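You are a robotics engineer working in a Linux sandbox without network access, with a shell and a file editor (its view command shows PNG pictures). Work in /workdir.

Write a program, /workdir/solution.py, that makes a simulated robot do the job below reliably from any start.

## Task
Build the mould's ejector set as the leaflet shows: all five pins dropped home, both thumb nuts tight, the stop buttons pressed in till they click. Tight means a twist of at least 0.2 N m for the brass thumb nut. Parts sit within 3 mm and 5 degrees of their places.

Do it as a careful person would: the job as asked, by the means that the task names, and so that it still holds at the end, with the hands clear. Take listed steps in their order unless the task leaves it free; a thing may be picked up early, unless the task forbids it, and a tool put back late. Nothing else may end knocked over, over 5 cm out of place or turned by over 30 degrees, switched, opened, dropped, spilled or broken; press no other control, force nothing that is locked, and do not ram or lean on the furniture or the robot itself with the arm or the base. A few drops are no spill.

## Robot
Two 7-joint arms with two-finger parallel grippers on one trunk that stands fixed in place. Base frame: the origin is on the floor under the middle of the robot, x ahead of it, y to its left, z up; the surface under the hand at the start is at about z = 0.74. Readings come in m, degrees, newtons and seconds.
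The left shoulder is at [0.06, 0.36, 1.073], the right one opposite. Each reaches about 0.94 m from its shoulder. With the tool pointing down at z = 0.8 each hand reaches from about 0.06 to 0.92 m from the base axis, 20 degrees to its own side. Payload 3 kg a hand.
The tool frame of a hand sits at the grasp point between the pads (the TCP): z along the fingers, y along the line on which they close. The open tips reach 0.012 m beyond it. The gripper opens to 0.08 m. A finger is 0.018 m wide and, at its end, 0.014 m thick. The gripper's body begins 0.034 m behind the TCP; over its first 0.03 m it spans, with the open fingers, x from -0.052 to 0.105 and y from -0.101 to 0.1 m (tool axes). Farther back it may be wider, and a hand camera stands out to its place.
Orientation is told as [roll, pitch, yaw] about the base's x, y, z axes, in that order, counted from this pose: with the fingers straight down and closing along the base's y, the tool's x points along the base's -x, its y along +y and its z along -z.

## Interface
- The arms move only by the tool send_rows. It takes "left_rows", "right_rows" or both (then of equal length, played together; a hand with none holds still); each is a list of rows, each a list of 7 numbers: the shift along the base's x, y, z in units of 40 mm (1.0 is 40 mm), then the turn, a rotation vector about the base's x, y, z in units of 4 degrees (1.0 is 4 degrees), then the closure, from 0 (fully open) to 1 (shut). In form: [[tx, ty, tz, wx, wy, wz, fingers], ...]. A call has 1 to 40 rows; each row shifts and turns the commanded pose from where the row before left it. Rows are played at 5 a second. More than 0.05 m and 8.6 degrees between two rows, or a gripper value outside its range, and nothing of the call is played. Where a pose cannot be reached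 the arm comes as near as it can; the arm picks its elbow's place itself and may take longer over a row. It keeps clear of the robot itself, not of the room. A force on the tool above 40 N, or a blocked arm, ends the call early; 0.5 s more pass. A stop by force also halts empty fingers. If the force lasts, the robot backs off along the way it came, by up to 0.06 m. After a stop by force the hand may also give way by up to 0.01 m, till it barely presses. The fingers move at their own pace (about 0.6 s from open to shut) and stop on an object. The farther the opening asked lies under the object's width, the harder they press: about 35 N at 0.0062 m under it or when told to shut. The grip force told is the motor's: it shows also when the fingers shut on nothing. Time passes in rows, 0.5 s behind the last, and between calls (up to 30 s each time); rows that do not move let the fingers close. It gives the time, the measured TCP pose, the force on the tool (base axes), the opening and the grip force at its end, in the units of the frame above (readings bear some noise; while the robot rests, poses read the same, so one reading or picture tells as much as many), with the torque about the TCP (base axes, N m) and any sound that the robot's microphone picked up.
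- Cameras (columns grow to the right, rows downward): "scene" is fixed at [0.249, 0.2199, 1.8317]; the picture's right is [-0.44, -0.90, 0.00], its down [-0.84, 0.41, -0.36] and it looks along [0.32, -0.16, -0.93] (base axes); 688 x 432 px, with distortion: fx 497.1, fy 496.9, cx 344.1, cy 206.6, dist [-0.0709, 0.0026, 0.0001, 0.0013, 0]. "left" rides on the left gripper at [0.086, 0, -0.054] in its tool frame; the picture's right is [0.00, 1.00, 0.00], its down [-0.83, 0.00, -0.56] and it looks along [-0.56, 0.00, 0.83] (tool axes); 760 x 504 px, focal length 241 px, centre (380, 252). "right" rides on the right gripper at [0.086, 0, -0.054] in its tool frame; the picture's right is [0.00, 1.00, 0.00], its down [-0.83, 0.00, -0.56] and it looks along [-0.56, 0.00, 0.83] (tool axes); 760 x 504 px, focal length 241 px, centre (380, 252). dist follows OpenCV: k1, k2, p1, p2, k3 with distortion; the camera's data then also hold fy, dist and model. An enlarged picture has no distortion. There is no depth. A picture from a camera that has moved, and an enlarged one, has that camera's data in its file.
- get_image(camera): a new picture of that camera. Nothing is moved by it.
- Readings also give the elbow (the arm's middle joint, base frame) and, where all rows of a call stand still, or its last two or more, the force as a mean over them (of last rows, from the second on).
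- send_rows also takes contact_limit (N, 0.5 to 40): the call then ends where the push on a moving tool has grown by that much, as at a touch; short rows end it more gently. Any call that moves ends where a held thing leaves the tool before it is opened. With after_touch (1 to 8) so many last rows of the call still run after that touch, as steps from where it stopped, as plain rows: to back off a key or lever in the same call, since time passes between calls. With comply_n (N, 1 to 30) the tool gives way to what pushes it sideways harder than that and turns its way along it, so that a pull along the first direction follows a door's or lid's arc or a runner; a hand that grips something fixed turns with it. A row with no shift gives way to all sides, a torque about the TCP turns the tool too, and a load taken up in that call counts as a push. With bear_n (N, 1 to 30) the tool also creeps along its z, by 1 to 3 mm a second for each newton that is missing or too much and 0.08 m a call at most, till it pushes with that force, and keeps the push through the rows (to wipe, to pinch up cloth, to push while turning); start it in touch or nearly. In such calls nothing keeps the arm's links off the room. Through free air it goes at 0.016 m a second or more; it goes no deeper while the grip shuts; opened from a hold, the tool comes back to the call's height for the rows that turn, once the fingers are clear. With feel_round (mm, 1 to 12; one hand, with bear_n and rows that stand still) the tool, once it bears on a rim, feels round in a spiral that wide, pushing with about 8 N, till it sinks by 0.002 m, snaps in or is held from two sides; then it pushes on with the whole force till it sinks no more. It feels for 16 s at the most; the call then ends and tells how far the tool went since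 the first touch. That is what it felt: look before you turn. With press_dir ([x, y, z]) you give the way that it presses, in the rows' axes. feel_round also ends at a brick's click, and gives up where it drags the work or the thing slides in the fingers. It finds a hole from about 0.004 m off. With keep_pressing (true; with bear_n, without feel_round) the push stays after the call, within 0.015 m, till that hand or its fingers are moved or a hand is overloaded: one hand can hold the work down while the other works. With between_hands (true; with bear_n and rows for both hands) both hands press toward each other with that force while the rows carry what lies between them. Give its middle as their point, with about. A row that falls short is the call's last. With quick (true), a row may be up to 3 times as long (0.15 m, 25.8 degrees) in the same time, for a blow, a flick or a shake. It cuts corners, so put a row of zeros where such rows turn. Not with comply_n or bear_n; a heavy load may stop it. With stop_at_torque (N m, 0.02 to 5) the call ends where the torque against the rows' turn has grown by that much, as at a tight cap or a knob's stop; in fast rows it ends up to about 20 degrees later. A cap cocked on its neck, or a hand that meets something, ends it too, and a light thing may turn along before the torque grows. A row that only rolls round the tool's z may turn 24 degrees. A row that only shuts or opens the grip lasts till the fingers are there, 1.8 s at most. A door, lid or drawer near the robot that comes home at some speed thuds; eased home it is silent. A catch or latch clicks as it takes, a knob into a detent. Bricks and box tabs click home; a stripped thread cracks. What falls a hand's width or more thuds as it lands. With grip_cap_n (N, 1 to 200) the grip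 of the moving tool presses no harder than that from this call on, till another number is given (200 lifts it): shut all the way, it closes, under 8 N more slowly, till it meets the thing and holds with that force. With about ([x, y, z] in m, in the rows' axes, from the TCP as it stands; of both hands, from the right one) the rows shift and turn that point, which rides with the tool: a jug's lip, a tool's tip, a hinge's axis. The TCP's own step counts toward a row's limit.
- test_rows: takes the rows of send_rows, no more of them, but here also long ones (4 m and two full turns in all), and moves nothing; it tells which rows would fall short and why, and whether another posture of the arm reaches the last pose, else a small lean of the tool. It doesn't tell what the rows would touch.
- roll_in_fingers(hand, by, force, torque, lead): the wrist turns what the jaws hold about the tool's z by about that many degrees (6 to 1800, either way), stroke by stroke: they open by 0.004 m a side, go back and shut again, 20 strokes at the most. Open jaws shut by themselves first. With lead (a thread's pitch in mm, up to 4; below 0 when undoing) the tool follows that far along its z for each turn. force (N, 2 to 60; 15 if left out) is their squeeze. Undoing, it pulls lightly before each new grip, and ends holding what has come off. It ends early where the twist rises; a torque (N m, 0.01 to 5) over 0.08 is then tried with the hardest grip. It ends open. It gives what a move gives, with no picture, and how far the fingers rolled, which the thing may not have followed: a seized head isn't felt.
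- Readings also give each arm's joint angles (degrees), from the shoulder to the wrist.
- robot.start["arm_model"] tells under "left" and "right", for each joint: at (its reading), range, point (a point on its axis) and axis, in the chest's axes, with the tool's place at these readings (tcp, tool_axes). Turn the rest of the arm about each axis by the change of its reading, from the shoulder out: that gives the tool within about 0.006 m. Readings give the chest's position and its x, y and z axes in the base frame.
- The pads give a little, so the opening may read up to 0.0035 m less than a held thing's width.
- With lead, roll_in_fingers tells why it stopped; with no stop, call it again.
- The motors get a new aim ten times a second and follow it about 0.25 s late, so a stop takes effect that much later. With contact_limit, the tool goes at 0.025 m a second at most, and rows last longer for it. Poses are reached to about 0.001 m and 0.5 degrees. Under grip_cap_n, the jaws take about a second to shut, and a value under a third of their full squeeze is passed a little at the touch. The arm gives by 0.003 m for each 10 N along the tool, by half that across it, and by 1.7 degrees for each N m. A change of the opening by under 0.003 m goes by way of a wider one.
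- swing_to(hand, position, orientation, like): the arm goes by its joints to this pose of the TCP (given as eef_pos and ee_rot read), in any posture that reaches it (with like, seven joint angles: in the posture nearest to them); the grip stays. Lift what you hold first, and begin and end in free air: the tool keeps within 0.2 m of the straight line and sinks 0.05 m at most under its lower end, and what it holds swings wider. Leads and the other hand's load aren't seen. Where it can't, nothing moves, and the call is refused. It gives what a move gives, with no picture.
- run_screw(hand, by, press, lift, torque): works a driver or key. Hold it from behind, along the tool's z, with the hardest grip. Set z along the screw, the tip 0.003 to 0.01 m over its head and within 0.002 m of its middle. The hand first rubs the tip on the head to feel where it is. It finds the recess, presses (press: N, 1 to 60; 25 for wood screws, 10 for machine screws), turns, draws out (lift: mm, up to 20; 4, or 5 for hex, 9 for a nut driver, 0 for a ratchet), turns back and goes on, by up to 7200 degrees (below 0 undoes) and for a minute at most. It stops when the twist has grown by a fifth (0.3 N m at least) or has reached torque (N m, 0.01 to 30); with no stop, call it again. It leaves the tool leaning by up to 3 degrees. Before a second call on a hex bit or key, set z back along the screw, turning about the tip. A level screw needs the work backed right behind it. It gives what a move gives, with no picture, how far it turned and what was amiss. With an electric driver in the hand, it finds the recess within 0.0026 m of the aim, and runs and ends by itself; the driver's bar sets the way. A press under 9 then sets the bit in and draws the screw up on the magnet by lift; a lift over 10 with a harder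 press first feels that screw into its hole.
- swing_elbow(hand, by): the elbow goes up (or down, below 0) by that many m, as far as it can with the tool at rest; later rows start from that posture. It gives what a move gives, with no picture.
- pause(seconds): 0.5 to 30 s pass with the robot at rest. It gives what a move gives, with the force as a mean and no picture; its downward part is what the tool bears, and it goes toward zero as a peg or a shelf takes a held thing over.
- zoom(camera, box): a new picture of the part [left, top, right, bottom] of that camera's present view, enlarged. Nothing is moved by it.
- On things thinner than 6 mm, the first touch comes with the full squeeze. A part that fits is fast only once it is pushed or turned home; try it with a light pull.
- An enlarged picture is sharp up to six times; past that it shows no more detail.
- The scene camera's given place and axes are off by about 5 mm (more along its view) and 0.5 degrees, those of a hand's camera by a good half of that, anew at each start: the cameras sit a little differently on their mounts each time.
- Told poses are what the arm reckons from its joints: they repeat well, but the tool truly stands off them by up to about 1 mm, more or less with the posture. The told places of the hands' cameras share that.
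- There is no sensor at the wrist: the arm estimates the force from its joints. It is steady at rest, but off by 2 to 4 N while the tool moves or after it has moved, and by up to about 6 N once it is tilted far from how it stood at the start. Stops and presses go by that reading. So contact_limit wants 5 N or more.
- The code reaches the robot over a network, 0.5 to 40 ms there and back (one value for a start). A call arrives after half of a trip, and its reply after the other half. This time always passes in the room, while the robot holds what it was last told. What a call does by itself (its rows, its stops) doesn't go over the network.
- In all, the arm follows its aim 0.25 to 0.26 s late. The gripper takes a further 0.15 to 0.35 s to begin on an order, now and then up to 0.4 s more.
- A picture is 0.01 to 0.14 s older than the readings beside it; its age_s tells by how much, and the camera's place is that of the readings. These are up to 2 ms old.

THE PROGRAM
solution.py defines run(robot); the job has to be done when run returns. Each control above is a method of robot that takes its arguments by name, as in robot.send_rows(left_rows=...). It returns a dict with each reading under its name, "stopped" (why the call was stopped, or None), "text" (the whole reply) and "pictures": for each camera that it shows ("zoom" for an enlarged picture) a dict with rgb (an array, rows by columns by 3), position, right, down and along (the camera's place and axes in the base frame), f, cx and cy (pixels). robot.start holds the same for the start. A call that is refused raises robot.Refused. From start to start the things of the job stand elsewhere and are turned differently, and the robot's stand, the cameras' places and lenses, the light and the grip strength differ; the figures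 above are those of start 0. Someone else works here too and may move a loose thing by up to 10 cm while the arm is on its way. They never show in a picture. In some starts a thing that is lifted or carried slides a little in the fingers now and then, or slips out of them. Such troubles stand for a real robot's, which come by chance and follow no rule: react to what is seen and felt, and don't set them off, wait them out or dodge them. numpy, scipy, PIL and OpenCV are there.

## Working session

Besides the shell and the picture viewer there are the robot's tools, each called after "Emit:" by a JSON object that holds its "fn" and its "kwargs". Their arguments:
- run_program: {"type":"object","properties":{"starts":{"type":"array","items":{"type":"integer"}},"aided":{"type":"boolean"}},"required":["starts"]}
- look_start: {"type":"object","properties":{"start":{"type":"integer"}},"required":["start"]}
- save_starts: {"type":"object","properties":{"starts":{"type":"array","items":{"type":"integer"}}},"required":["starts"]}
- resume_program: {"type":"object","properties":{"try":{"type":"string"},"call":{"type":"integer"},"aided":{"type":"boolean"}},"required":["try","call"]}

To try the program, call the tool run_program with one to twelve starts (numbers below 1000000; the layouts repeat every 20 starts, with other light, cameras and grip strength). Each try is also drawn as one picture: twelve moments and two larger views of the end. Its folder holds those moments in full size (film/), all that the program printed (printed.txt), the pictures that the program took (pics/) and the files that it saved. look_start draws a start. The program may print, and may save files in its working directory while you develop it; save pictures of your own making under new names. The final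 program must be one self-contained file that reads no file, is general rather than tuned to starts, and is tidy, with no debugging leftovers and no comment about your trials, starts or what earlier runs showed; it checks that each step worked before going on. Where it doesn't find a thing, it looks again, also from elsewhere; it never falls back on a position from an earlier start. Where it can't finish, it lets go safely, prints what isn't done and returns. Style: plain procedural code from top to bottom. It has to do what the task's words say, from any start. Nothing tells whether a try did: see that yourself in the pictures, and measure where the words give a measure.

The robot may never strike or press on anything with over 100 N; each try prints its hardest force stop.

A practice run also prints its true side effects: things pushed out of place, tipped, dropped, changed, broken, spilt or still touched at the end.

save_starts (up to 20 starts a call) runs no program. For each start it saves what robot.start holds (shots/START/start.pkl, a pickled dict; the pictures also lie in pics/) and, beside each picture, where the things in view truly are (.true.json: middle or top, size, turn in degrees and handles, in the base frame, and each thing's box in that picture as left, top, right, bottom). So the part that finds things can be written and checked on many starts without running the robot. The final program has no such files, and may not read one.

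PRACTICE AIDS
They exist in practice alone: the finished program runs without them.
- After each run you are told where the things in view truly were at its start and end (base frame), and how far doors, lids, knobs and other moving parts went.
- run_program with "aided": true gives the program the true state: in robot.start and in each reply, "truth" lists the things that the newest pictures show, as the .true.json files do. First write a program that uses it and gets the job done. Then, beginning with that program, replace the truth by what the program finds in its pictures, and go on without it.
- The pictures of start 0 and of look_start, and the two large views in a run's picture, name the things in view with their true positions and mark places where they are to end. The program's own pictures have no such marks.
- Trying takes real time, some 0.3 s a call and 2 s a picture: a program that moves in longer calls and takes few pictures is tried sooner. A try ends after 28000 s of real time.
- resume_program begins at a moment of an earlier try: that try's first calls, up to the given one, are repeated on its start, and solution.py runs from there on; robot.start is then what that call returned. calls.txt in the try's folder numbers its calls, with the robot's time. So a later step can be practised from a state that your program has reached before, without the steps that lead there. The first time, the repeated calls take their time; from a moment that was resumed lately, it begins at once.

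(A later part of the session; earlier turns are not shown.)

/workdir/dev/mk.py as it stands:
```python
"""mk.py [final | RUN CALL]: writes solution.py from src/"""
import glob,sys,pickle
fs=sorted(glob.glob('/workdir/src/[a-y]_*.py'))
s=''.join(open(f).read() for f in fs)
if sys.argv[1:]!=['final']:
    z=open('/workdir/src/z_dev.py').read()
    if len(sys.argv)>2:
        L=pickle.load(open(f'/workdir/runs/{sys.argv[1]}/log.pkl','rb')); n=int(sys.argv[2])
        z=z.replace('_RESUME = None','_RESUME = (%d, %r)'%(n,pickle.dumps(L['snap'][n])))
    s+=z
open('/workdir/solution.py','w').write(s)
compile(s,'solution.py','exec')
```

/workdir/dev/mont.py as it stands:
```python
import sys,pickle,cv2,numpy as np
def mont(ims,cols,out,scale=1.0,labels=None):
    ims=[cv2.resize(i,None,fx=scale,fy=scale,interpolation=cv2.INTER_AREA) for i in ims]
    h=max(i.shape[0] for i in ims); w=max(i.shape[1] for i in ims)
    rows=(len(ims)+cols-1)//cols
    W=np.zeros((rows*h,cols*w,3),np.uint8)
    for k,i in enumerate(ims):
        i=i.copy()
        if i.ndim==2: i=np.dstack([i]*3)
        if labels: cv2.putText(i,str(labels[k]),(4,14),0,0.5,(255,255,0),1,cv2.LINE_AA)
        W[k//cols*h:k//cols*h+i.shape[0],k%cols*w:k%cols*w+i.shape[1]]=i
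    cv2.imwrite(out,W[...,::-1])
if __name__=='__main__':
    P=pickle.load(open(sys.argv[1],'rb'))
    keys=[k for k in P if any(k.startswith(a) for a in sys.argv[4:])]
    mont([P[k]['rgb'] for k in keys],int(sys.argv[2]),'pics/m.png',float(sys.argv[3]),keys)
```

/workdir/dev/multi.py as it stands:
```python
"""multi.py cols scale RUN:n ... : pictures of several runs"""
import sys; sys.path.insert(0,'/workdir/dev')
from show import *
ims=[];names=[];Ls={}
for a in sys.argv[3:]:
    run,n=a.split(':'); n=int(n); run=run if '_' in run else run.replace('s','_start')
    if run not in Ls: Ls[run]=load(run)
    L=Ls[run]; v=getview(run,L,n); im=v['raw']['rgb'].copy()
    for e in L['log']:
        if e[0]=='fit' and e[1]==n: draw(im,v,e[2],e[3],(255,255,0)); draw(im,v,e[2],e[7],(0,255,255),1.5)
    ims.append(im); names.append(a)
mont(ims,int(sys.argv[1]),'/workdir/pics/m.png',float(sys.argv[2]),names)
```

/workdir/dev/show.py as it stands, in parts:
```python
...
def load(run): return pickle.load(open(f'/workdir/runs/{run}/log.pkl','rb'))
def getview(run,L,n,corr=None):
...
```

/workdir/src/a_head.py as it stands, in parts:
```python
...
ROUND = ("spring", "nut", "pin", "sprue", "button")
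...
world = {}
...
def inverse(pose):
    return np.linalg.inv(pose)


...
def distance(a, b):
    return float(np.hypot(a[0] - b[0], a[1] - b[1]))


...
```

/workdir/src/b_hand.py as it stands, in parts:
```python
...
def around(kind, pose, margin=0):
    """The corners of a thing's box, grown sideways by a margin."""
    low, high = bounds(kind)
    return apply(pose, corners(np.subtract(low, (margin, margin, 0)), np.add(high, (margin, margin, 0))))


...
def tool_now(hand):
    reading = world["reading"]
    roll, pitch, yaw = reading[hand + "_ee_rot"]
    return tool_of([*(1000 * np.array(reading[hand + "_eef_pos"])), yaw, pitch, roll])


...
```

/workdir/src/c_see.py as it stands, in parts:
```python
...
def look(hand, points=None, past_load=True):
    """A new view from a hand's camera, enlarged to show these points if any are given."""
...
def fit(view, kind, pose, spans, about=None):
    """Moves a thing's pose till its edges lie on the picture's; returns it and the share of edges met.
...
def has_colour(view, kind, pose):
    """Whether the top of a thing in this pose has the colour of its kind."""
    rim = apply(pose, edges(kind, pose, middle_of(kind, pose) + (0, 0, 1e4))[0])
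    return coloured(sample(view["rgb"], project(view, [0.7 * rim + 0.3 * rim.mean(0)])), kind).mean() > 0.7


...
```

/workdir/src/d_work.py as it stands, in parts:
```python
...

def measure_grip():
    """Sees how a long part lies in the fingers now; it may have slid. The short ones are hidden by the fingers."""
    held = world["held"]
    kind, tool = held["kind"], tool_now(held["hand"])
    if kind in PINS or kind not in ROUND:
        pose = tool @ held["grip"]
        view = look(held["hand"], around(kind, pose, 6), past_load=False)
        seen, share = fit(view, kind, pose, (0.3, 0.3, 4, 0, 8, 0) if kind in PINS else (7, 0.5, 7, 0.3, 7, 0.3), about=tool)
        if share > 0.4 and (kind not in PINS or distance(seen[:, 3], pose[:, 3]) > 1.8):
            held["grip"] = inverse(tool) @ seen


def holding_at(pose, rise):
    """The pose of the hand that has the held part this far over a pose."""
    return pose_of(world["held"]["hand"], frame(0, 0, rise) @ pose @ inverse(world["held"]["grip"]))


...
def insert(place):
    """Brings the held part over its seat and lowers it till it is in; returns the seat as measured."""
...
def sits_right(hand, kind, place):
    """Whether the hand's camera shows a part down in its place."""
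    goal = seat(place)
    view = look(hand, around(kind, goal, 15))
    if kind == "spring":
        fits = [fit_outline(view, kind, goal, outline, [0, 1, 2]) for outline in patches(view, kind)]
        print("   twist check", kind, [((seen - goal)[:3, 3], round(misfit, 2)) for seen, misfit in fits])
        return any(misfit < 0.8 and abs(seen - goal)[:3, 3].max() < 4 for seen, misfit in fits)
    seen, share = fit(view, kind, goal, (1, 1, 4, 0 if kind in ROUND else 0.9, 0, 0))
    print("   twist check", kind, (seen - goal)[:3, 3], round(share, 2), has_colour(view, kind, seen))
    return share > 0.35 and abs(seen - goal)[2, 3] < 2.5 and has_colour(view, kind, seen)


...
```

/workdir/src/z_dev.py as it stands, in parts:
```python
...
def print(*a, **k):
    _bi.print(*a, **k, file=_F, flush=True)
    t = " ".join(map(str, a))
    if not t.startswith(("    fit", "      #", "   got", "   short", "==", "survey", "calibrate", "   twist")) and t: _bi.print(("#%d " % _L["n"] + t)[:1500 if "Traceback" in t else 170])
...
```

```bash
cd /workdir; python3 dev/multi.py 3 0.7 026s58:129 026s58:153 026s58:201 026s58:233 026s58:140 026s58:179; grep -h "pin held\|sprue held" -A1 runs/026_start23/detail.txt runs/026_start33/detail.txt | cut -c1-150; echo; grep -h "pin held\|sprue held" runs/024_*/detail.txt | cut -c1-150 | head -50; grep -n "def measure_grip" -A25 src_v1/d_work.py; grep -n "def edges" -A45 src_v1/c_see.py
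```

```text
    fit #99 pin held [-0.12  0.37  1.34] [ 0.    4.67 -0.  ] share 0.59 [605.2 -37.9 865.5] 0.1s
   short 51.1 True [0.2, 0.3, 3.4]
--
    fit #111 pin held [-0.01 -0.26  2.41] [ 0.  -0.3  0. ] share 0.68 [604.8 -36.8 863.6] 0.1s
   short 44.4 True [0.4, -0.8, 1.7]
--
    fit #139 pin held [0.02 0.16 0.43] [0.   2.54 0.  ] share 0.80 [632.9 -40.4 865.9] 0.1s
   short 52.0 True [-0.7, -1.2, 0.8]
--
    fit #164 pin held [-0.07  0.29  4.59] [-0.    6.87 -0.  ] share 0.57 [ 576.3 -114.9  862.8] 0.1s
   short 56.3 True [-1.0, 0.5, 0.9]
--
    fit #179 pin held [-0.12 -0.05 -2.57] [-0.    0.86 -0.  ] share 0.62 [ 574.8 -114.6  865.1] 0.1s
   short 54.1 True [-1.0, -0.4, 1.0]
--
    fit #201 pin held [-0.02  0.18  0.23] [ 0.    3.08 -0.  ] share 0.76 [ 614.8 -115.7  867.2] 0.1s
   short 51.7 True [-1.4, -0.3, 0.8]
--
    fit #225 sprue held [-0.87  0.16  0.76] [-0.    1.85 -0.  ] share 0.85 [608.3 -76.9 865.9] 0.1s
   short 0.0 False [-1.1, -0.5, 0.9]
--
    fit #124 pin held [-0.12 -0.19  1.52] [-0.    5.74  0.  ] share 0.46 [557.4 -59.1 866.2] 0.1s
   short 55.7 True [0.6, 0.5, 1.5]
--
    fit #139 pin held [-0.05 -0.48 -0.48] [-0.   -7.99  0.  ] share 0.39 [564.  -65.3 865.7] 0.1s
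   short 26.3 True [4.5, 0.9, -1.0]
--
    fit #152 pin held [ 0.01 -0.12  2.17] [-0.    6.96 -0.  ] share 0.31 [ 485.7 -230.   789.5] 0.1s
   short 26.0 True [1.1, 0.8, 0.3]
--
    fit #177 pin held [-0.05 -0.25  1.15] [0.   4.61 0.  ] share 0.56 [556.6 -58.7 866.2] 0.1s
   short 56.2 True [1.1, -0.7, 2.3]
--
    fit #192 pin held [-0.18 -0.08  0.16] [ 0.    2.48 -0.  ] share 0.50 [554.9 -57.7 866.3] 0.1s
   short 55.3 True [-0.1, -0.2, 2.7]
--
    fit #203 pin held [ 0. -0. -0.] [0. 0. 0.] share 0.00 [ 515.7 -283.3  791. ] 0.1s
   short 31.6 True [0.8, -1.2, 0.7]
--
    fit #229 pin held [-0.09 -0.32  0.85] [-0.    4.95 -0.  ] share 0.53 [556.7 -60.2 866.6] 0.1s
   short 56.4 True [0.8, 0.0, 0.9]
--
    fit #242 pin held [-0.02  0.07 -2.01] [-0.   -5.21  0.  ] share 0.84 [562.  -63.6 868.6] 0.1s
   short 0.5 False [0.3, 0.1, -0.1]
--
    fit #398 pin held [-0.2  -0.32  1.4 ] [0.   5.02 0.  ] share 0.62 [522.8 -63.7 866. ] 0.2s
   short 56.8 True [0.9, 1.0, 0.1]
--
    fit #413 pin held [-0.  0.  0.] [-0.  0.  0.] share 0.00 [522.  -63.8 865.7] 0.1s
   short 56.6 True [1.1, 0.1, 0.9]

    fit #105 pin held [-1.05  0.01  0.22] [ 0.    0.05 -0.  ] share 0.93 [664.7  46.3 866.6] 0.0s
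    fit #121 pin held [-0.82  0.43  0.48] [ 0.  0. -0.] share 0.96 [665.7  12.4 866.2] 0.0s
    fit #136 pin held [-1.12  0.08  0.77] [-0.    0.28  0.  ] share 0.88 [583.5  42.2 866.6] 0.0s
    fit #156 pin held [-0.93  0.11  0.31] [-0.   -0.01 -0.  ] share 0.84 [586.4   8.3 867.3] 0.0s
    fit #173 sprue held [-1.06  0.54  0.54] [-0.    0.22 -0.  ] share 0.84 [625.1  27.5 866.3] 0.0s
    fit #100 pin held [-1.99  0.02  0.99] [-0.    0.49 -0.  ] share 0.89 [601.5 -31.4 866. ] 0.0s
    fit #115 pin held [-1.73 -0.02  1.15] [0.   0.54 0.  ] share 0.98 [636.4 -40.1 865.9] 0.0s
    fit #134 pin held [-2.11 -0.08  1.24] [0.   0.64 0.  ] share 0.96 [ 585.3 -110.   865.5] 0.0s
    fit #149 pin held [-0.44 -0.07  0.06] [ 0.   -0.23  0.  ] share 0.84 [ 617.6 -117.4  866.8] 0.0s
    fit #164 sprue held [-0.95  0.18  0.94] [ 0.   -0.11  0.  ] share 0.82 [609.  -73.6 866.4] 0.0s
    fit #100 pin held [-0.82  0.06  0.18] [-0.    0.02 -0.  ] share 0.86 [486.3  51.8 867. ] 0.0s
    fit #121 pin held [-1.58 -0.13  0.78] [0.   0.62 0.  ] share 0.93 [519.7  56.9 866.3] 0.0s
    fit #140 pin held [-1.84 -0.09  1.08] [0.   0.64 0.  ] share 0.93 [496.6 -27.1 866.5] 0.0s
    fit #158 pin held [-1.81 -0.11  0.82] [-0.    0.65 -0.  ] share 0.77 [530.9 -23.9 866. ] 0.0s
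    fit #175 sprue held [-1.28 -0.21  1.  ] [0.   1.12 0.  ] share 0.72 [508.4  13.3 866.5] 0.0s
    fit #128 pin held [-1.6  -0.21  1.34] [0.   0.79 0.  ] share 0.91 [534.1 -12.3 865.9] 0.0s
    fit #143 pin held [-1.86  0.05  0.91] [0.   0.59 0.  ] share 0.78 [526.5 -45.  865.9] 0.0s
    fit #162 pin held [-1.45 -0.07  0.79] [-0.    0.69 -0.  ] share 0.96 [454.1   2.6 865.3] 0.0s
    fit #183 pin held [-1.42 -0.15  1.01] [0.   0.73 0.  ] share 0.85 [449.6 -31.4 865.6] 0.0s
    fit #203 sprue held [-1.69 -0.02  0.98] [0.   0.64 0.  ] share 0.88 [491.8 -23.2 865.7] 0.0s
    fit #106 pin held [-1.39 -0.09  0.75] [ 0.    0.74 -0.  ] share 0.91 [ 515.3 -123.9  865.5] 0.0s
    fit #125 pin held [-0.93 -0.25  0.48] [ 0.    0.45 -0.  ] share 0.97 [ 481.7 -129.2  866.4] 0.0s
    fit #148 pin held [-1.41 -0.18  0.43] [0.   0.42 0.  ] share 0.95 [503.  -44.8 867. ] 0.0s
    fit #165 pin held [-1.72 -0.18  1.07] [ 0.    0.71 -0.  ] share 0.93 [469.7 -49.8 866. ] 0.0s
    fit #185 sprue held [-2.04 -0.17  0.97] [-0.    0.95 -0.  ] share 0.85 [492.6 -86.  865.9] 0.0s
    fit #124 pin held [-1.5   0.24  0.79] [ 0.    0.66 -0.  ] share 0.84 [458.  -74.2 866.4] 0.0s
    fit #147 pin held [-0.92  0.23  0.53] [0.   0.07 0.  ] share 0.88 [455.4 -40.5 866.7] 0.0s
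    fit #165 pin held [-0.74 -0.06  0.54] [-0.   -0.02  0.  ] share 0.84 [537.3 -69.4 866.1] 0.0s
    fit #185 pin held [-0.5   0.11  0.46] [-0.    0.14 -0.  ] share 0.86 [536.9 -36.1 866.8] 0.0s
    fit #204 sprue held [-1.28  0.12  0.97] [0.   0.68 0.  ] share 0.81 [498.  -55.1 866.3] 0.1s
    fit #97 pin held [-0.29 -0.2   0.06] [0.   0.01 0.  ] share 0.88 [483.1 -23.1 867. ] 0.0s
    fit #113 pin held [-0.32 -0.28  0.09] [-0.    0.13  0.  ] share 0.81 [486.5  10.2 867.3] 0.0s
    fit #133 pin held [-0.83 -0.28  0.56] [-0.    0.52  0.  ] share 0.93 [563.4 -31.1 866.3] 0.1s
    fit #151 pin held [-1.61 -0.15  0.79] [-0.    0.79 -0.  ] share 0.86 [566.4   1.4 866.1] 0.0s
    fit #171 sprue held [-1.37 -0.1   0.72] [-0.    0.86 -0.  ] share 0.80 [524.4 -10.6 866.1] 0.0s
    fit #105 pin held [-0.5  -0.09  0.11] [0.   0.18 0.  ] share 0.88 [491.8 -69.6 867.1] 0.0s
    fit #120 pin held [-1.35 -0.28  0.92] [-0.    0.57  0.  ] share 0.91 [492.8 -34.2 866.4] 0.0s
    fit #140 pin held [-0.62 -0.37  0.19] [-0.    0.25  0.  ] share 0.89 [571.6 -69.2 866.3] 0.0s
    fit #156 pin held [-0.62 -0.24  0.22] [0.   0.14 0.  ] share 0.74 [572.2 -35.6 867.2] 0.0s
    fit #176 sprue held [-1.92 -0.09  0.99] [-0.    0.84 -0.  ] share 0.90 [531.6 -52.  865.9] 0.0s
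    fit #97 pin held [-0.42  0.12  0.1 ] [ 0.   -0.25  0.  ] share 0.93 [482.4 -70.5 867. ] 0.1s
    fit #115 pin held [-1.81  0.17  0.97] [0.   0.57 0.  ] share 0.88 [ 476.3 -103.6  865.5] 0.0s
    fit #134 pin held [-1.2   0.32  0.7 ] [ 0.    0.08 -0.  ] share 0.88 [401.1 -57.7 866.1] 0.0s
    fit #154 pin held [-1.4   0.35  0.66] [-0.    0.02 -0.  ] share 0.86 [398.  -90.3 866.9] 0.0s
    fit #170 sprue held [-1.49  0.34  1.02] [0.   0.26 0.  ] share 0.90 [440.6 -79.9 865.9] 0.0s
    fit #110 pin held [-0.48  0.48  0.1 ] [ 0.   -0.09  0.  ] share 0.86 [488.3   2.6 866.6] 0.0s
    fit #131 pin held [-1.81  0.34  1.25] [-0.    0.47 -0.  ] share 0.88 [512.4  26.6 865.5] 0.0s
    fit #150 pin held [-1.01  0.29  0.85] [0.  0.2 0. ] share 0.83 [543.3 -53.8 866.8] 0.0s
    fit #170 pin held [-1.63  0.45  1.08] [0.   0.42 0.  ] share 0.93 [570.2 -31.5 867. ] 0.1s
    fit #191 sprue held [-1.14  0.43  1.01] [-0.    0.12 -0.  ] share 0.85 [527.  -14.4 865.9] 0.0s
211:def measure_grip(hand):
212-    """Sees how the part lies in the fingers now; it may have slid."""
213-    held, tool = world["held"], tool_now(hand)
214-    kind, pose = held["kind"], tool @ held["grip"]
215-    view = look(hand, around(kind, pose, 6))
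216-    if kind in ("red", "green", "rail"):
217-        seen, share = fit(view, kind, pose, (7, 0.5, 7, 0.3, 7, 0.3), about=tool)
218-        if share > 0.3:
219-            held["grip"] = inverse(tool) @ seen
220-    else:
221-        fit(view, kind, pose, (1, 0.3, 0.3, 0, 0.3, 0), about=tool)
222-
223-
224-def guide_pose(kind):
225-    """The part that this kind is aimed by, and where that should be."""
226-    guide = HANDLING[kind]["guide"]
227-    return guide, seat((0, 0, {"core": TABLE, "red": RED_TOP - 12, "green": RED_TOP}[guide]))
228-
229-
230-def aim(hand, kind, place):
231-    """Measures the set from where the hand is; returns the seat of the part that it holds."""
232-    guide, pose = guide_pose(kind)
233-    goal = seat(place)
234-    close_up = apply(goal, corners((-45, -45, 0), (45, 45, 0)) + (0, 0, pose[2, 3] + SIZE[guide][2] - goal[2, 3]))
235-    view = look(hand, close_up if kind in ROUND and guide != "core" else around(guide, pose, 8))
236-    hidden = [around(kind, tool_now(hand) @ world["held"]["grip"], 1)]
279:def edges(kind, eye):
280-    """Points on a thing's edges as seen from eye (in its own frame), and the edges' directions there."""
281-    found = []
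282-    facing = np.degrees(np.arctan2(eye[1], eye[0]))
283-
284-    def line(a, b, count):
285-        a, b = np.array(a, float), np.array(b, float)
286-        found.extend((a + (b - a) * (k + 0.5) / count, (b - a) / np.linalg.norm(b - a)) for k in range(count))
287-
288-    def rim(x, y, z, radius, count, middle=0.0, span=360.0):
289-        for angle in np.radians(middle + span * ((np.arange(count) + 0.5) / count - 0.5)):
290-            found.append(((x + radius * np.cos(angle), y + radius * np.sin(angle), z), (-np.sin(angle), np.cos(angle), 0)))
291-
292-    def flanks(radius, z0, z1, count):
293-        for side in (-1, 1):
294-            angle = np.radians(facing) + side * np.arccos(min(radius / max(np.hypot(eye[0], eye[1]), 1e-6), 1))
295-            line((radius * np.cos(angle), radius * np.sin(angle), z0), (radius * np.cos(angle), radius * np.sin(angle), z1), count)
296-
297-    length, width, height = SIZE[kind]
298-    if kind in ("core", "rack", "red", "green", "rail"):
299-        outline = [(sx * length / 2, sy * width / 2, height) for sx, sy in ((1, 1), (-1, 1), (-1, -1), (1, -1), (1, 1))]
300-        for a, b in zip(outline, outline[1:]):
301-            line(a, b, max(10, int(distance(a, b) / 5)))
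302-    holes = {"core": [(x, y, 4.7) for x, y in PIN_HOLES] + [(0, 0, 5.7)],
303-             "red": [(x, y, 7.7) for x, y in PIN_HOLES] + [(0, 0, 8.7)] + [(x, y, 5.5) for x, y in POSTS],
304-             "green": [(x, y, 5.4) for x, y in POSTS] + [(x, y, 3.5) for x, y in STUDS] + [(x, y, 3.2) for x, y in BUTTON_HOLES],
305-             "rail": [(55, 0, 4.6), (-55, 0, 4.6)], "nut": [(0, 0, 3.5)], "spring": [(0, 0, 6)]}
306-    for x, y, radius in holes.get(kind, []):
307-        rim(x, y, height, radius, 24)
308-    if kind in ROUND:
309-        rim(0, 0, height, length / 2, 40)
310-    if np.hypot(eye[0], eye[1]) > 0.45 * (eye[2] - height):
311-        if kind == "spring":
312-            rim(0, 0, 0, 10, 16, facing, 150)
313-            flanks(10, 0, 30, 12)
314-        if kind == "nut":
315-            rim(0, 0, 5, 12.5, 16, facing, 150)
316-        if kind == "button":
317-            rim(0, 0, 9, 8, 24, facing, 160)
318-            rim(0, 0, 0, 2.2, 12, facing, 120)
319-            flanks(3, 1.5, 4, 5)
320-        if kind in ("pin", "sprue"):
321-            rim(0, 0, 82, length / 2, 16, facing, 160)
322-            rim(0, 0, 0.5, length / 2 - 3.5, 20, facing, 130)
323-            flanks(length / 2 - 3, 3, 70, 16)
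324-    return np.array([point for point, _ in found], float), np.array([way for _, way in found], float)
```

View /workdir/pics/m.png

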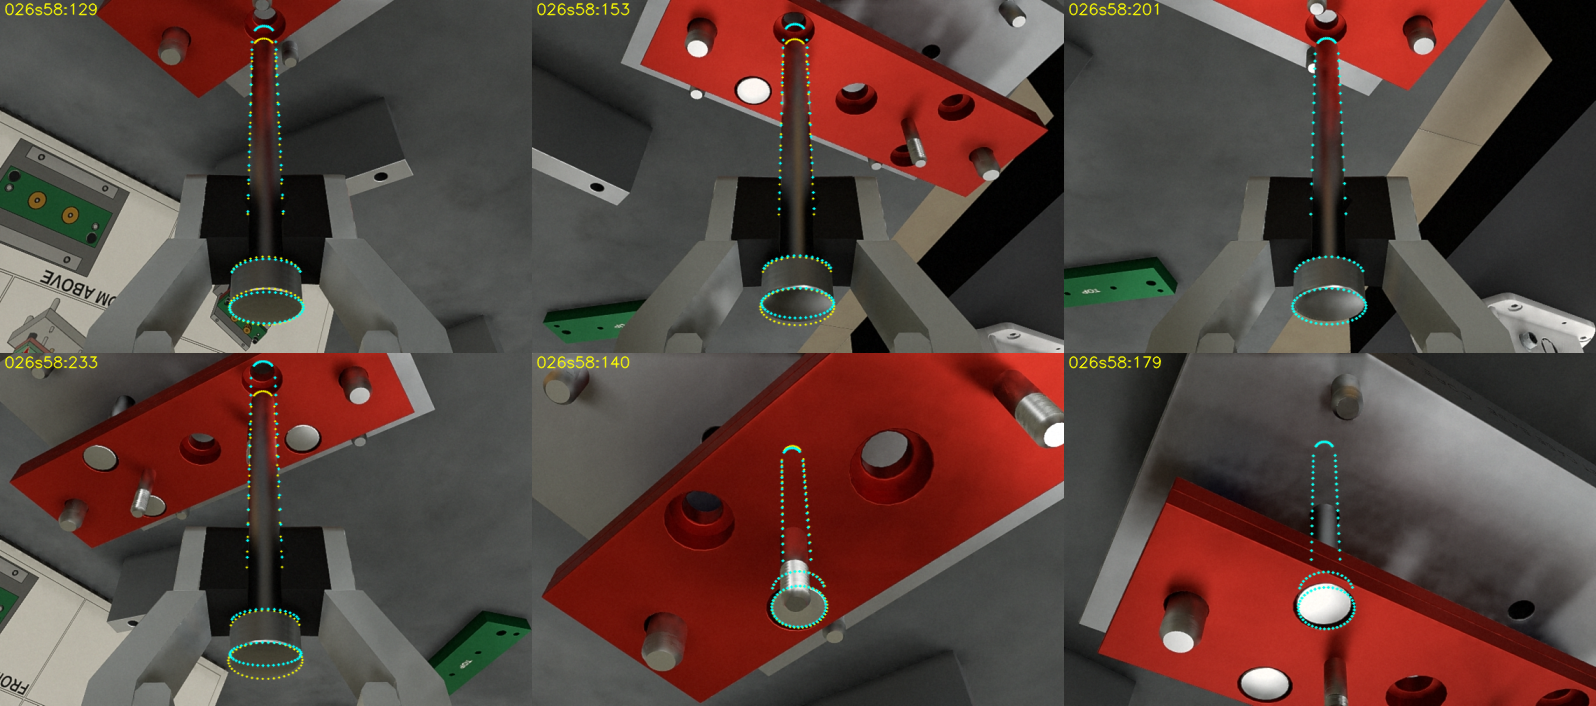

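```bash
cd /workdir; grep -v "rack \[" runs/026_start23/detail.txt | cut -c1-190 | sed -n '1,40p;95,200p'; echo; for r in runs/024_* runs/025_*; do grep -A14 "^== pin\|^== sprue" $r/detail.txt | grep short | awk '{printf "%s ", $2}'; echo; done
```

```text
survey #10 {'core': [(612, -77, 77)], 'rack': [(720, -349, -96)], 'red': [(672, 144, 136)], 'green': [(564, 452, 132)], 'rail': [(842, 396, -111), (485, 64, -7)], 'spring': [(471, -69, 0), (
calibrate left [ -0.32   0.98   2.48   0.13   0.04   0.65 609.31 -75.22  76.8 ] rms 0.04 20
calibrate right [  4.28   0.56  -0.96   0.35   0.    -0.38 609.53 -75.39  77.09] rms 0.08 19
== spring (70, 0, 813.0)  #28 t=52
    fit #30 refine spring [-1.9   2.31  0.  ]
   got plan #30 spring right rest 0 [ 505. -336.  755.] cost 4 
    fit #33 refine spring [ 0.46 -0.17  0.  ]
   got #38 right [ 505.9 -336.1  793.6  -20.1    0.1   -0.4] w 19.4
    fit #41 core [ 0.54 -0.47 -0.47] [0. 0. 0.] share 0.75 [610.1 -75.9 739.5] 0.4s
   short 0.4 True [1.4, -0.9, 1.1]
   twist check spring [(array([-0.66,  0.16,  0.86]), np.float64(0.22))]
== spring (-70, 0, 813.0)  #47 t=78
    fit #49 refine spring [-2.57  2.14  0.  ]
   got plan #49 spring right rest 0 [468. -67. 755.] cost 4 
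    fit #52 refine spring [ 0.41 -0.2   0.  ]
   got #56 right [468.6 -67.4 793.3 -20.   -0.3  -0.1] w 19.2
    fit #59 core [ 0.42  0.4  -0.52] [ 0.  0. -0.] share 0.66 [609.9 -75.  739.5] 0.4s
   short 0.1 True [-0.4, 0.1, 1.2]
   twist check spring [(array([ 1.39,  0.48, -0.95]), np.float64(0.24))]
== red (0, 0, 843.0)  #64 t=99
    fit #67 red [-3.73  3.89  0.  ] [ 0.    0.   -0.64] share 0.77 [668.2 148.3 740. ] 0.4s
   got plan #67 red left rest 0 [668. 148. 746.] cost 2 
    fit #70 red [0.01 0.16 0.  ] [ 0.    0.   -0.01] share 0.85 [668.2 148.5 740. ] 0.2s
   got #74 left [668.7 149.2 793.5  45.2  -0.1  -0.2] w 59.7
    fit #77 core [ 0.51  0.41 -0.5 ] [ 0.    0.   -0.33] share 0.72 [610.  -75.  739.5] 0.3s
    fit #79 red held [ 0.17 -0.08 -0.07] [-0.27  0.03 -0.31] share 0.89 [609.6 -74.9 876.9] 0.3s
   short 0.6 True [-0.1, -1.3, -2.9]
    fit #85 red [ 0.7  -0.07 -0.27] [ 0.    0.   -0.25] share 0.88 [610.2 -75.5 842.7] 0.1s
   twist check red [ 0.7  -0.07 -0.27] 0.88 True
== pin (40, 17, 767.0)  #85 t=126
    fit #88 pin [-1.13  0.07  0.  ] [0. 0. 0.] share 0.62 [ 749.6 -273.1  746. ] 0.1s
   got plan #88 pin right rest 0 [ 750. -273.  790.] cost 38 
    fit #91 pin [ 0.1  -0.16  0.  ] [0. 0. 0.] share 0.92 [ 749.7 -273.3  746. ] 0.1s
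   got #95 right [ 749.4 -273.   867.    34.3    0.3   -0.3] w 7.4
    fit #98 red [ 0.42  0.37 -0.71] [ 0.    0.   -0.02] share 0.84 [609.9 -75.  842.3] 0.3s
    fit #99 pin held [-0.12  0.37  1.34] [ 0.    4.67 -0.  ] share 0.59 [605.2 -37.9 865.5] 0.1s
   short 51.1 True [0.2, 0.3, 3.4]
      #104 send_rows the right tool went since the first touch: [-0.0009, 0.0032, -0.0034]
   short 46.8 True [-0.2, -0.9, 2.0]
      #106 send_rows the right tool went since the first touch: [-0.0012, 0.0006, -0.0377] | stopped in row 3 (right hand): it sank and bears again, or is held from two sides; the commanded 
   short 51.7 True [-1.4, -0.3, 0.8]
      #209 send_rows the right tool went since the first touch: [-0.0027, -0.0001, -0.0544] | stopped in row 3 (right hand): it sank and bears again, or is held from two sides; the commanded
   short -2.6 True [0.6, 1.2, 2.4]
    fit #212 pin [ 0.12 -0.7  -1.6 ] [ 0.  0. -0.] share 1.00 [ 617.3 -118.9  765.4] 0.1s
   twist check pin [ 0.12 -0.7  -1.6 ] 1.0 True
== sprue (0, 0, 767.0)  #212 t=384
    fit #214 sprue [-0.91  0.21  0.  ] [0. 0. 0.] share 0.70 [ 698.6 -282.8  746. ] 0.1s
   got plan #214 sprue right rest 0 [ 699. -283.  790.] cost 21 
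    fit #217 sprue [-0.11 -0.06  0.  ] [0. 0. 0.] share 0.82 [ 698.5 -282.9  746. ] 0.1s
   got #221 right [ 699.2 -282.8  867.9  -45.6    0.    -0.1] w 9.4
    fit #224 red [-0.67 -0.21 -0.52] [ 0.    0.   -0.04] share 0.86 [608.9 -75.6 842.5] 0.3s
    fit #225 sprue held [-0.87  0.16  0.76] [-0.    1.85 -0.  ] share 0.85 [608.3 -76.9 865.9] 0.1s
   short 0.0 False [-1.1, -0.5, 0.9]
    fit #230 sprue [-1.06 -2.43  3.08] [ 0.  0. -0.] share 0.90 [608.5 -77.8 770.1] 0.1s
   twist check sprue [-1.06 -2.43  3.08] 0.9 True
CHECK FAILED sprue
    fit #239 examine sprue []
== green (0, 0, 855.0)  #239 t=419
    fit #242 green [-0.2  0.7  0. ] [ 0.    0.   -0.82] share 0.69 [564.2 453.  740. ] 0.4s
   got plan #242 green left rest 0 [564. 453. 746.] cost 10 
    fit #245 green [ 0.08 -0.41  0.  ] [0.   0.   0.08] share 0.88 [564.3 452.6 740. ] 0.2s
   got #249 left [564.1 452.6 780.  -48.8  -0.3  -0.1] w 53.8
    fit #252 red [-0.32 -0.34 -0.34] [ 0.   0.  -0.3] share 0.65 [609.2 -75.7 842.7] 0.2s
    fit #254 green held [ 0.03 -0.13 -0.33] [-0.07  0.12  0.31] share 0.93 [610.  -74.9 890.2] 0.2s
   short 0.4 False [0.9, 0.3, 1.4]
    fit #260 green [-0.13 -0.12 -0.21] [ 0.    0.   -0.01] share 0.76 [609.4 -75.5 854.8] 0.1s
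   twist check green [-0.13 -0.12 -0.21] 0.76 True
== nut (27, 0, 867.0)  #260 t=446
    fit #263 nut [-0.33  0.3   0.  ] [0. 0. 0.] share 0.78 [ 451.9 -181.2  740. ] 0.1s
   got plan #263 nut right rest 0 [ 452. -181.  748.] cost 2 
    fit #266 nut [1.17 0.14 0.  ] [0. 0. 0.] share 0.85 [ 453.1 -181.1  740. ] 0.1s
   got #270 right [ 453.2 -181.   781.9    0.     0.     0. ] w 24.3
    fit #273 green [-0.15 -0.8   0.33] [0.   0.   0.28] share 0.85 [609.4 -76.2 855.3] 0.2s
   short -0.8 True [-1.3, -0.2, 0.5]
   twist [-0.03 -0.05 -0.12 -0.05  0.06  0.08  0.07  0.04 -0.01  0.13  0.14  0.1   0.21  0.15  0.1   0.12]
    fit #333 nut [-0.11 -0.45  0.13] [ 0.  0. -0.] share 0.84 [615.4 -49.5 867.1] 0.1s
   twist check nut [-0.11 -0.45  0.13] 0.84 True
== nut (-27, 0, 867.0)  #333 t=568
    fit #335 nut [ 0.96 -0.37  0.  ] [0. 0. 0.] share 0.59 [ 514.4 -249.8  740. ] 0.1s
   got plan #335 nut right rest 0 [ 514. -250.  748.] cost 2 
    fit #338 nut [-0.42  0.7   0.  ] [0. 0. 0.] share 0.91 [ 514.  -249.1  740. ] 0.1s
   got #342 right [ 514.  -249.1  782.2  110.     0.     0. ] w 24.2
    fit #345 green [-0.4  -0.17  0.42] [ 0.    0.   -0.31] share 0.93 [609.1 -75.6 855.4] 0.2s
   short -0.8 True [-1.0, -0.8, 1.7]
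   twist [-0.02  0.09  0.13  0.11  0.22  0.29  0.28  0.19  0.13  0.14  0.15  0.04  0.1   0.05  0.09  0.22]
    fit #400 nut [-0.38 -0.46  0.3 ] [ 0.  0. -0.] share 0.80 [ 603.1 -102.2  867.3] 0.1s
   twist check nut [-0.38 -0.46  0.3 ] 0.8 True
== button (73, -16.5, 858.0)  #400 t=679
    fit #402 button [-0.79 -0.21 -0.  ] [0. 0. 0.] share 0.65 [ 691.9 -347.9  771. ] 0.1s
   got plan #402 button right rest 0 [ 692. -348.  780.] cost 54 
    fit #405 button [-0.66  0.55 -0.  ] [0. 0. 0.] share 0.67 [ 691.2 -347.3  771. ] 0.1s
   got #410 right [ 691.5 -347.5  819.9  114.4   -0.1    0. ] w 14.7
    fit #413 green [ 0.1  -0.31  0.43] [ 0.    0.   -0.25] share 0.62 [609.6 -75.7 855.4] 0.2s
      #420 send_rows heard: snap | stopped in row 7 (right hand): the force on the tool changed by as much as was asked; the commanded pose now lies on the row's line, as far along as the to
   short -0.6 True [-2.5, 0.1, 2.7]
    fit #423 button [-1.43 -0.76 -2.13] [ 0.  0. -0.] share 0.78 [640.5  -8.7 855.9] 0.1s
   twist check button [-1.43 -0.76 -2.13] 0.78 True
== button (-73, 16.5, 858.0)  #423 t=705
    fit #425 button [-0.67 -0.1   0.  ] [ 0.  0. -0.] share 0.65 [ 686.3 -402.4  771. ] 0.1s
   got plan #425 button right rest 0 [ 686. -402.  780.] cost 55 
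    fit #428 button [-1.08  0.42  0.  ] [ 0.  0. -0.] share 0.64 [ 685.2 -401.9  771. ] 0.1s
   got #434 right [ 685.4 -401.2  819.3  144.4    0.1    0.5] w 15.0
    fit #437 green [-0.54 -0.33 -0.02] [ 0.    0.   -0.35] share 0.90 [609.  -75.7 855. ] 0.2s
      #442 send_rows heard: snap | stopped in row 6 (right hand): the force on the tool changed by as much as was asked; the commanded pose now lies on the row's line, as far along as the to
   short -0.1 True [-2.3, 0.0, -0.8]
    fit #445 button [-2.13 -0.09 -1.94] [ 0.  0. -0.] share 0.80 [ 575.  -143.   856.1] 0.1s
   twist check button [-2.13 -0.09 -1.94] 0.8 True
== rail (0, 55, 813.0)  #445 t=729
    fit #448 rail [0.2  0.14 0.  ] [ 0.    0.   -0.34] share 0.81 [482.5  68.6 740. ] 0.2s
   got plan #448 rail left rest 0 [482.  69. 771.] cost 37 
    fit #451 rail [-0.25 -0.27  0.  ] [ 0.  0. -0.] share 0.88 [482.2  68.3 740. ] 0.1s
   got #455 left [482.9  69.1 825.7  -6.5   0.2   0.1] w 17.9
    fit #458 core [-0.08  0.64  0.39] [ 0.    0.   -0.25] share 0.57 [609.5 -74.8 740.4] 0.1s
    fit #460 rail held [-0.75 -0.12  0.41] [-0.14 -0.3   0.16] share 0.88 [556.3 -63.6 838.6] 0.2s
   short -0.8 False [0.2, -0.1, 0.3]
    fit #465 rail [ 0.03  0.52 -0.43] [ 0.   0.  -0.3] share 0.85 [555.9 -62.6 812.6] 0.1s
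   twist check rail [ 0.03  0.52 -0.43] 0.85 True
== rail (0, -55, 813.0)  #465 t=758
    fit #467 rail [-1.73 -1.49 -0.  ] [ 0.    0.   -0.71] share 0.83 [840.3 395.  740. ] 0.2s
   got plan #467 rail left rest 0 [840. 395. 771.] cost 41 
    fit #470 rail [-0.2  -0.01  0.  ] [ 0.    0.   -0.01] share 0.93 [840.1 395.  740. ] 0.1s
   got #476 left [ 840.1  395.3  825.9 -111.5    0.     0.3] w 17.9
    fit #479 core [-0.12  0.62 -0.43] [ 0.    0.   -0.26] share 0.62 [609.4 -74.8 739.6] 0.1s
    fit #481 rail held [-0.59 -0.17  0.48] [-0.09 -0.28  0.15] share 0.87 [662.9 -86.9 838.7] 0.2s
   short -0.2 False [-0.1, -1.0, 1.3]
    fit #487 rail [ 0.15  0.13 -0.27] [ 0.    0.   -0.05] share 0.89 [663.3 -87.6 812.7] 0.1s
   twist check rail [ 0.15  0.13 -0.27] 0.89 True
calls 488 cpu 35 built 15

-0.2 0.8 -0.6 0.2 0.6 0.7 
0.4 0.7 0.3 0.4 0.2 0.5 
0.5 0.1 0.4 0.1 -0.7 0.3 
-0.1 0.2 0.2 0.1 1.1 0.2 
-0.0 -0.0 0.6 0.7 0.3 0.9 
0.1 -0.1 0.2 -0.1 -0.6 -0.1 

0.3 0.1 0.1 0.2 0.2 0.3 

0.4 0.6 -1.6 0.2 0.0 0.2 
-0.2 -0.1 0.4 -0.2 0.7 0.8 
-1.7 0.8 -0.3 0.3 -0.1 0.6 

pin feel pin feel pin feel pin sprue feel 
pin feel pin pin 
pin feel pin pin feel pin feel sprue feel 
pin feel pin feel pin feel pin feel sprue feel 
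```

```bash
cd /workdir; python3 - <<'E'
import re
p='src/d_work.py'; s=open(p).read()
old=s[s.index('def measure_grip():'):s.index('def holding_at(')]
new='''def measure_grip():
    """Sees how a plate or a rail lies in the fingers now; it may have slid. Round parts find their way by feel."""
    held = world["held"]
    kind, tool = held["kind"], tool_now(held["hand"])
    if kind not in ROUND:
        view = look(held["hand"], around(kind, tool @ held["grip"], 6), past_load=False)
        seen, share = fit(view, kind, tool @ held["grip"], (7, 0.5, 7, 0.3, 7, 0.3), about=tool)
        if share > 0.4:
            held["grip"] = inverse(tool) @ seen


'''
s=s.replace(old,new)
s=s.replace('''    seen, share = fit(view, kind, goal, (1, 1, 4, 0 if kind in ROUND else 0.9, 0, 0))
    print("   twist check", kind, (seen - goal)[:3, 3], round(share, 2), has_colour(view, kind, seen))
    return share > 0.35 and abs(seen - goal)[2, 3] < 2.5 and has_colour(view, kind, seen)
''','''    seen, share = fit(view, kind, goal, (3, 3, 0, 0 if kind in ROUND else 1, 0, 0))
    print("   twist check", kind, (seen - goal)[:3, 3], round(share, 2), has_colour(view, kind, seen))
    return share > 0.35 and distance(seen[:, 3], goal[:, 3]) < 2.5 and has_colour(view, kind, seen)
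''')
open(p,'w').write(s)
E
cat > dev/t7.py <<'E'
"""t7.py RUN...: replays the seat checks offline"""
import sys; sys.path.insert(0,'/workdir/dev')
from show import *
import show
for run in sys.argv[1:]:
    L=load(run); snaps=sorted(L['snap'])
    for e in L['log']:
        if e[0]=='fit' and tuple(e[4][:3]) in((1,1,4),):
            n,kind,goal=e[1],e[2],e[3]
            world.update(L['snap'][max(k for k in snaps if k<n)])
            v=getview(run,L,n)
            seen,share=fit(v,kind,goal,(3,3,0,0 if kind in ROUND else 1,0,0))
            print(run,n,kind,(seen-goal)[:3,3],round(share,2),has_colour(v,kind,seen))
E
python3 dev/t7.py 026_start23 026_start58 026_start33
```

```text
026_start23 85 red [ 0.54 -0.03  0.  ] 0.88 True
026_start23 117 pin [ 0.98 -0.36  0.  ] 0.78 True
026_start23 146 pin [-0.89  0.47  0.  ] 0.97 True
026_start23 188 pin [ 0.03 -0.53  0.  ] 0.98 True
026_start23 212 pin [-0.83  0.33  0.  ] 1.0 True
026_start23 230 sprue [ 0.09 -0.4   0.  ] 0.72 True
026_start23 260 green [-0.14 -0.09  0.  ] 0.79 True
026_start23 333 nut [-0.15 -0.34  0.  ] 0.84 True
026_start23 400 nut [-0.45 -0.2   0.  ] 0.81 True
026_start23 423 button [-0.06 -0.65  0.  ] 0.55 True
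026_start23 445 button [-0.79  0.01  0.  ] 0.58 True
026_start23 465 rail [0.1 0.9 0. ] 0.77 True
026_start23 487 rail [0.19 0.31 0.  ] 0.84 True
026_start58 115 red [-0.65 -0.01  0.  ] 0.89 True
026_start58 140 pin [-0.08 -0.38  0.  ] 0.94 True
026_start58 179 pin [ 0.66 -1.15  0.  ] 0.62 True
026_start58 211 pin [ 0.34 -0.92  0.  ] 0.78 True
026_start33 110 red [0.46 1.   0.  ] 0.88 True
026_start33 247 pin [ 0.36 -0.41  0.  ] 0.94 True
026_start33 425 pin [-0.68 -1.07  0.  ] 1.0 True
```

```bash
cd /workdir; python3 dev/mk.py; grep -n "" runs/026_start33/detail.txt | sed -n '28,110p' | cut -c1-170
```

```text
28:Trying again: the red slipped out of the fingers
29:   search #84 red [475. 122. 850.]
30:    fit #86 red [-0.34  0.52  0.  ] [0.   0.   0.01] share 0.69 [461.3 132.1 740. ] 0.1s
31:    fit #86 examine red [(0, array([462., 132., 746.]), np.float64(1.0))]
32:   found #86 [(0, array([462., 132., 746.]))]
33:    fit #88 red [-1.2   0.72  0.  ] [0.   0.   0.22] share 0.81 [460.4 132.3 740. ] 0.4s
34:   got plan #88 red left rest 0 [460. 132. 746.] cost 3 
35:    fit #91 red [ 0.4  -0.29  0.  ] [ 0.   0.  -0.2] share 0.91 [460.8 132.  740. ] 0.2s
36:   got #95 left [460.2 132.7 793.8 -89.5   0.    0. ] w 59.6
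37:    fit #98 core [ 0.76  1.13 -1.09] [0.   0.   0.12] share 0.75 [549.3 -21.  738.9] 0.4s
38:    fit #100 red held [ 0.45 -0.03  0.08] [ 0.1   0.18 -0.39] share 0.93 [548.  -20.5 877.2] 0.5s
39:   short 0.8 True [1.1, -0.6, -2.3]
40:    fit #110 red [ 0.66  1.02 -0.31] [0.   0.   0.07] share 0.90 [549.2 -21.1 842.7] 0.1s
41:   twist check red [ 0.66  1.02 -0.31] 0.9 True
42:== pin (40, 17, 767.0)  #110 t=151
43:    fit #113 rack [-6.03  8.05  0.  ] [0.   0.   0.06] share 0.92 [ 484.6 -267.5  740. ] 0.2s
44:    fit #113 rack [-0.01  0.    0.  ] [ 0.  0. -0.] share 0.98 [ 484.6 -267.5  740. ] 0.2s
45:    fit #113 pin [-1.19 -0.62  0.  ] [ 0.  0. -0.] share 0.64 [ 492.8 -234.   746. ] 0.1s
46:   got plan #113 pin right rest 0 [ 493. -234.  790.] cost 37 
47:    fit #116 pin [ 0.49 -0.24  0.  ] [ 0.  0. -0.] share 0.85 [ 493.2 -234.2  746. ] 0.1s
48:   got #120 right [ 493.2 -234.4  867.7  -10.1    0.4    0. ] w 7.2
49:    fit #123 red [ 0.07 -0.23 -0.76] [0.   0.   0.19] share 0.95 [548.6 -22.3 842.2] 0.3s
50:    fit #124 pin held [-0.12 -0.19  1.52] [-0.    5.74  0.  ] share 0.46 [557.4 -59.1 866.2] 0.1s
51:   short 55.7 True [0.6, 0.5, 1.5]
52:      #132 send_rows the right tool went since the first touch: [0.0075, -0.002, -0.0412] | stopped in row 3 (right hand): it sank and bears again, or is held from two
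53:   short 13.9 True [-0.1, -0.9, -0.2]
54:      #134 send_rows the right tool went since the first touch: [0.0037, 0.002, -0.0031]
55:   short 11.0 True [-1.8, 1.0, 2.2]
56:    fit #138 red [-0.04 -0.08 -0.68] [ 0.    0.   -0.03] share 0.97 [548.5 -22.2 842.3] 0.2s
57:    fit #139 pin held [-0.05 -0.48 -0.48] [-0.   -7.99  0.  ] share 0.39 [564.  -65.3 865.7] 0.1s
58:   short 26.3 True [4.5, 0.9, -1.0]
59:      #145 send_rows the right tool went since the first touch: [0.0041, 0.0002, -0.0121] | stopped in row 3 (right hand): it sank and bears again, or is held from two
60:   short 11.1 True [1.5, -0.2, -0.1]
61:      #147 send_rows the right tool went since the first touch: [0.0047, 0.0027, -0.0028]
62:   short 8.3 True [-0.2, 0.5, 0.7]
63:Trying again: the pin does not go in
64:    fit #152 pin held [ 0.01 -0.12  2.17] [-0.    6.96 -0.  ] share 0.31 [ 485.7 -230.   789.5] 0.1s
65:   short 26.0 True [1.1, 0.8, 0.3]
66:      #160 send_rows the right tool went since the first touch: [0.0029, -0.0003, -0.0067]
67:   short 18.1 True [2.2, 0.0, 0.0]
68:      #162 send_rows the right tool went since the first touch: [0.0151, 0.0085, -0.0433] | stopped in row 3 (right hand): it sank and bears again, or is held from two
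69:   short -26.7 True [1.6, 0.5, 0.7]
70:    fit #166 rack [-2.1  -5.25  0.  ] [ 0.    0.   -0.05] share 0.99 [ 482.5 -272.7  740. ] 0.2s
71:    fit #166 pin [-1.57 -0.34  0.  ] [0. 0. 0.] share 0.64 [ 515.  -282.4  746. ] 0.1s
72:   got plan #166 pin right rest 0 [ 515. -282.  790.] cost 36 
73:    fit #169 pin [ 0.01 -0.34  0.  ] [0. 0. 0.] share 0.78 [ 515.  -282.8  746. ] 0.1s
74:   got #173 right [ 515.  -282.5  867.4  -30.3    0.    -0.1] w 7.2
75:    fit #176 red [-0.56  0.39 -1.05] [0.   0.   0.02] share 0.95 [547.9 -21.7 842. ] 0.2s
76:    fit #177 pin held [-0.05 -0.25  1.15] [0.   4.61 0.  ] share 0.56 [556.6 -58.7 866.2] 0.1s
77:   short 56.2 True [1.1, -0.7, 2.3]
78:      #185 send_rows the right tool went since the first touch: [-0.0006, 0.002, -0.005] | stopped in row 3 (right hand): it sank and bears again, or is held from two 
79:   short 50.7 True [0.6, 0.5, 2.4]
80:      #187 send_rows the right tool went since the first touch: [-0.0021, -0.0004, -0.0361] | stopped in row 3 (right hand): it sank and bears again, or is held from t
81:   short 14.1 True [1.0, -0.4, 0.4]
82:    fit #191 red [ 0.49 -0.57 -0.69] [0.  0.  0.3] share 0.95 [549.  -22.7 842.3] 0.2s
83:    fit #192 pin held [-0.18 -0.08  0.16] [ 0.    2.48 -0.  ] share 0.50 [554.9 -57.7 866.3] 0.1s
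84:   short 55.3 True [-0.1, -0.2, 2.7]
85:      #196 send_rows the right tool went since the first touch: [-0.0052, -0.0004, -0.0048] | stopped in row 3 (right hand): it sank and bears again, or is held from t
86:   short 49.7 True [1.0, 1.9, 3.9]
87:      #198 send_rows the right tool went since the first touch: [-0.0008, 0.003, -0.0357] | stopped in row 3 (right hand): it sank and bears again, or is held from two
88:   short 13.8 True [0.6, -0.3, 1.0]
89:Trying again: the pin does not go in
90:    fit #203 pin held [ 0. -0. -0.] [0. 0. 0.] share 0.00 [ 515.7 -283.3  791. ] 0.1s
91:   short 31.6 True [0.8, -1.2, 0.7]
92:      #211 send_rows the right tool went since the first touch: [0.0, -0.0009, -0.0016]
93:   short 30.1 True [-0.6, 0.4, 3.5]
94:      #213 send_rows the right tool went since the first touch: [0.0033, -0.0013, -0.0048]
95:   short 24.8 True [0.0, 1.6, 2.1]
96:    fit #218 rack [-0.31  0.43  0.  ] [0.   0.   0.07] share 1.00 [ 482.2 -272.3  740. ] 0.2s
97:    fit #218 pin [-1.45 -0.71 -0.  ] [ 0.  0. -0.] share 0.64 [ 539.6 -325.7  746. ] 0.1s
98:   got plan #218 pin right rest 0 [ 540. -326.  790.] cost 36 
99:    fit #221 pin [ 0.14 -0.28 -0.  ] [ 0.  0. -0.] share 0.72 [ 539.8 -326.   746. ] 0.1s
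100:   got #225 right [ 539.6 -326.2  866.7  -30.3   -0.1    0.1] w 7.2
101:    fit #228 red [ 0.47 -1.22 -1.02] [0.   0.   0.02] share 0.94 [549.  -23.3 842. ] 0.2s
102:    fit #229 pin held [-0.09 -0.32  0.85] [-0.    4.95 -0.  ] share 0.53 [556.7 -60.2 866.6] 0.1s
103:   short 56.4 True [0.8, 0.0, 0.9]
104:      #235 send_rows the right tool went since the first touch: [-0.0051, 0.0045, -0.0413] | stopped in row 3 (right hand): it sank and bears again, or is held from t
105:   short 15.0 True [1.4, 0.5, 0.7]
106:      #237 send_rows the right tool went since the first touch: [-0.0013, -0.0023, -0.0003] | stopped in row 3 (right hand): it sank and bears again, or is held from 
107:   short 14.3 True [2.1, 1.5, 0.6]
108:    fit #241 red [ 0.4  -1.06 -0.38] [0.   0.   0.05] share 0.93 [548.9 -23.2 842.6] 0.3s
109:    fit #242 pin held [-0.02  0.07 -2.01] [-0.   -5.21  0.  ] share 0.84 [562.  -63.6 868.6] 0.1s
110:   short 0.5 False [0.3, 0.1, -0.1]
```

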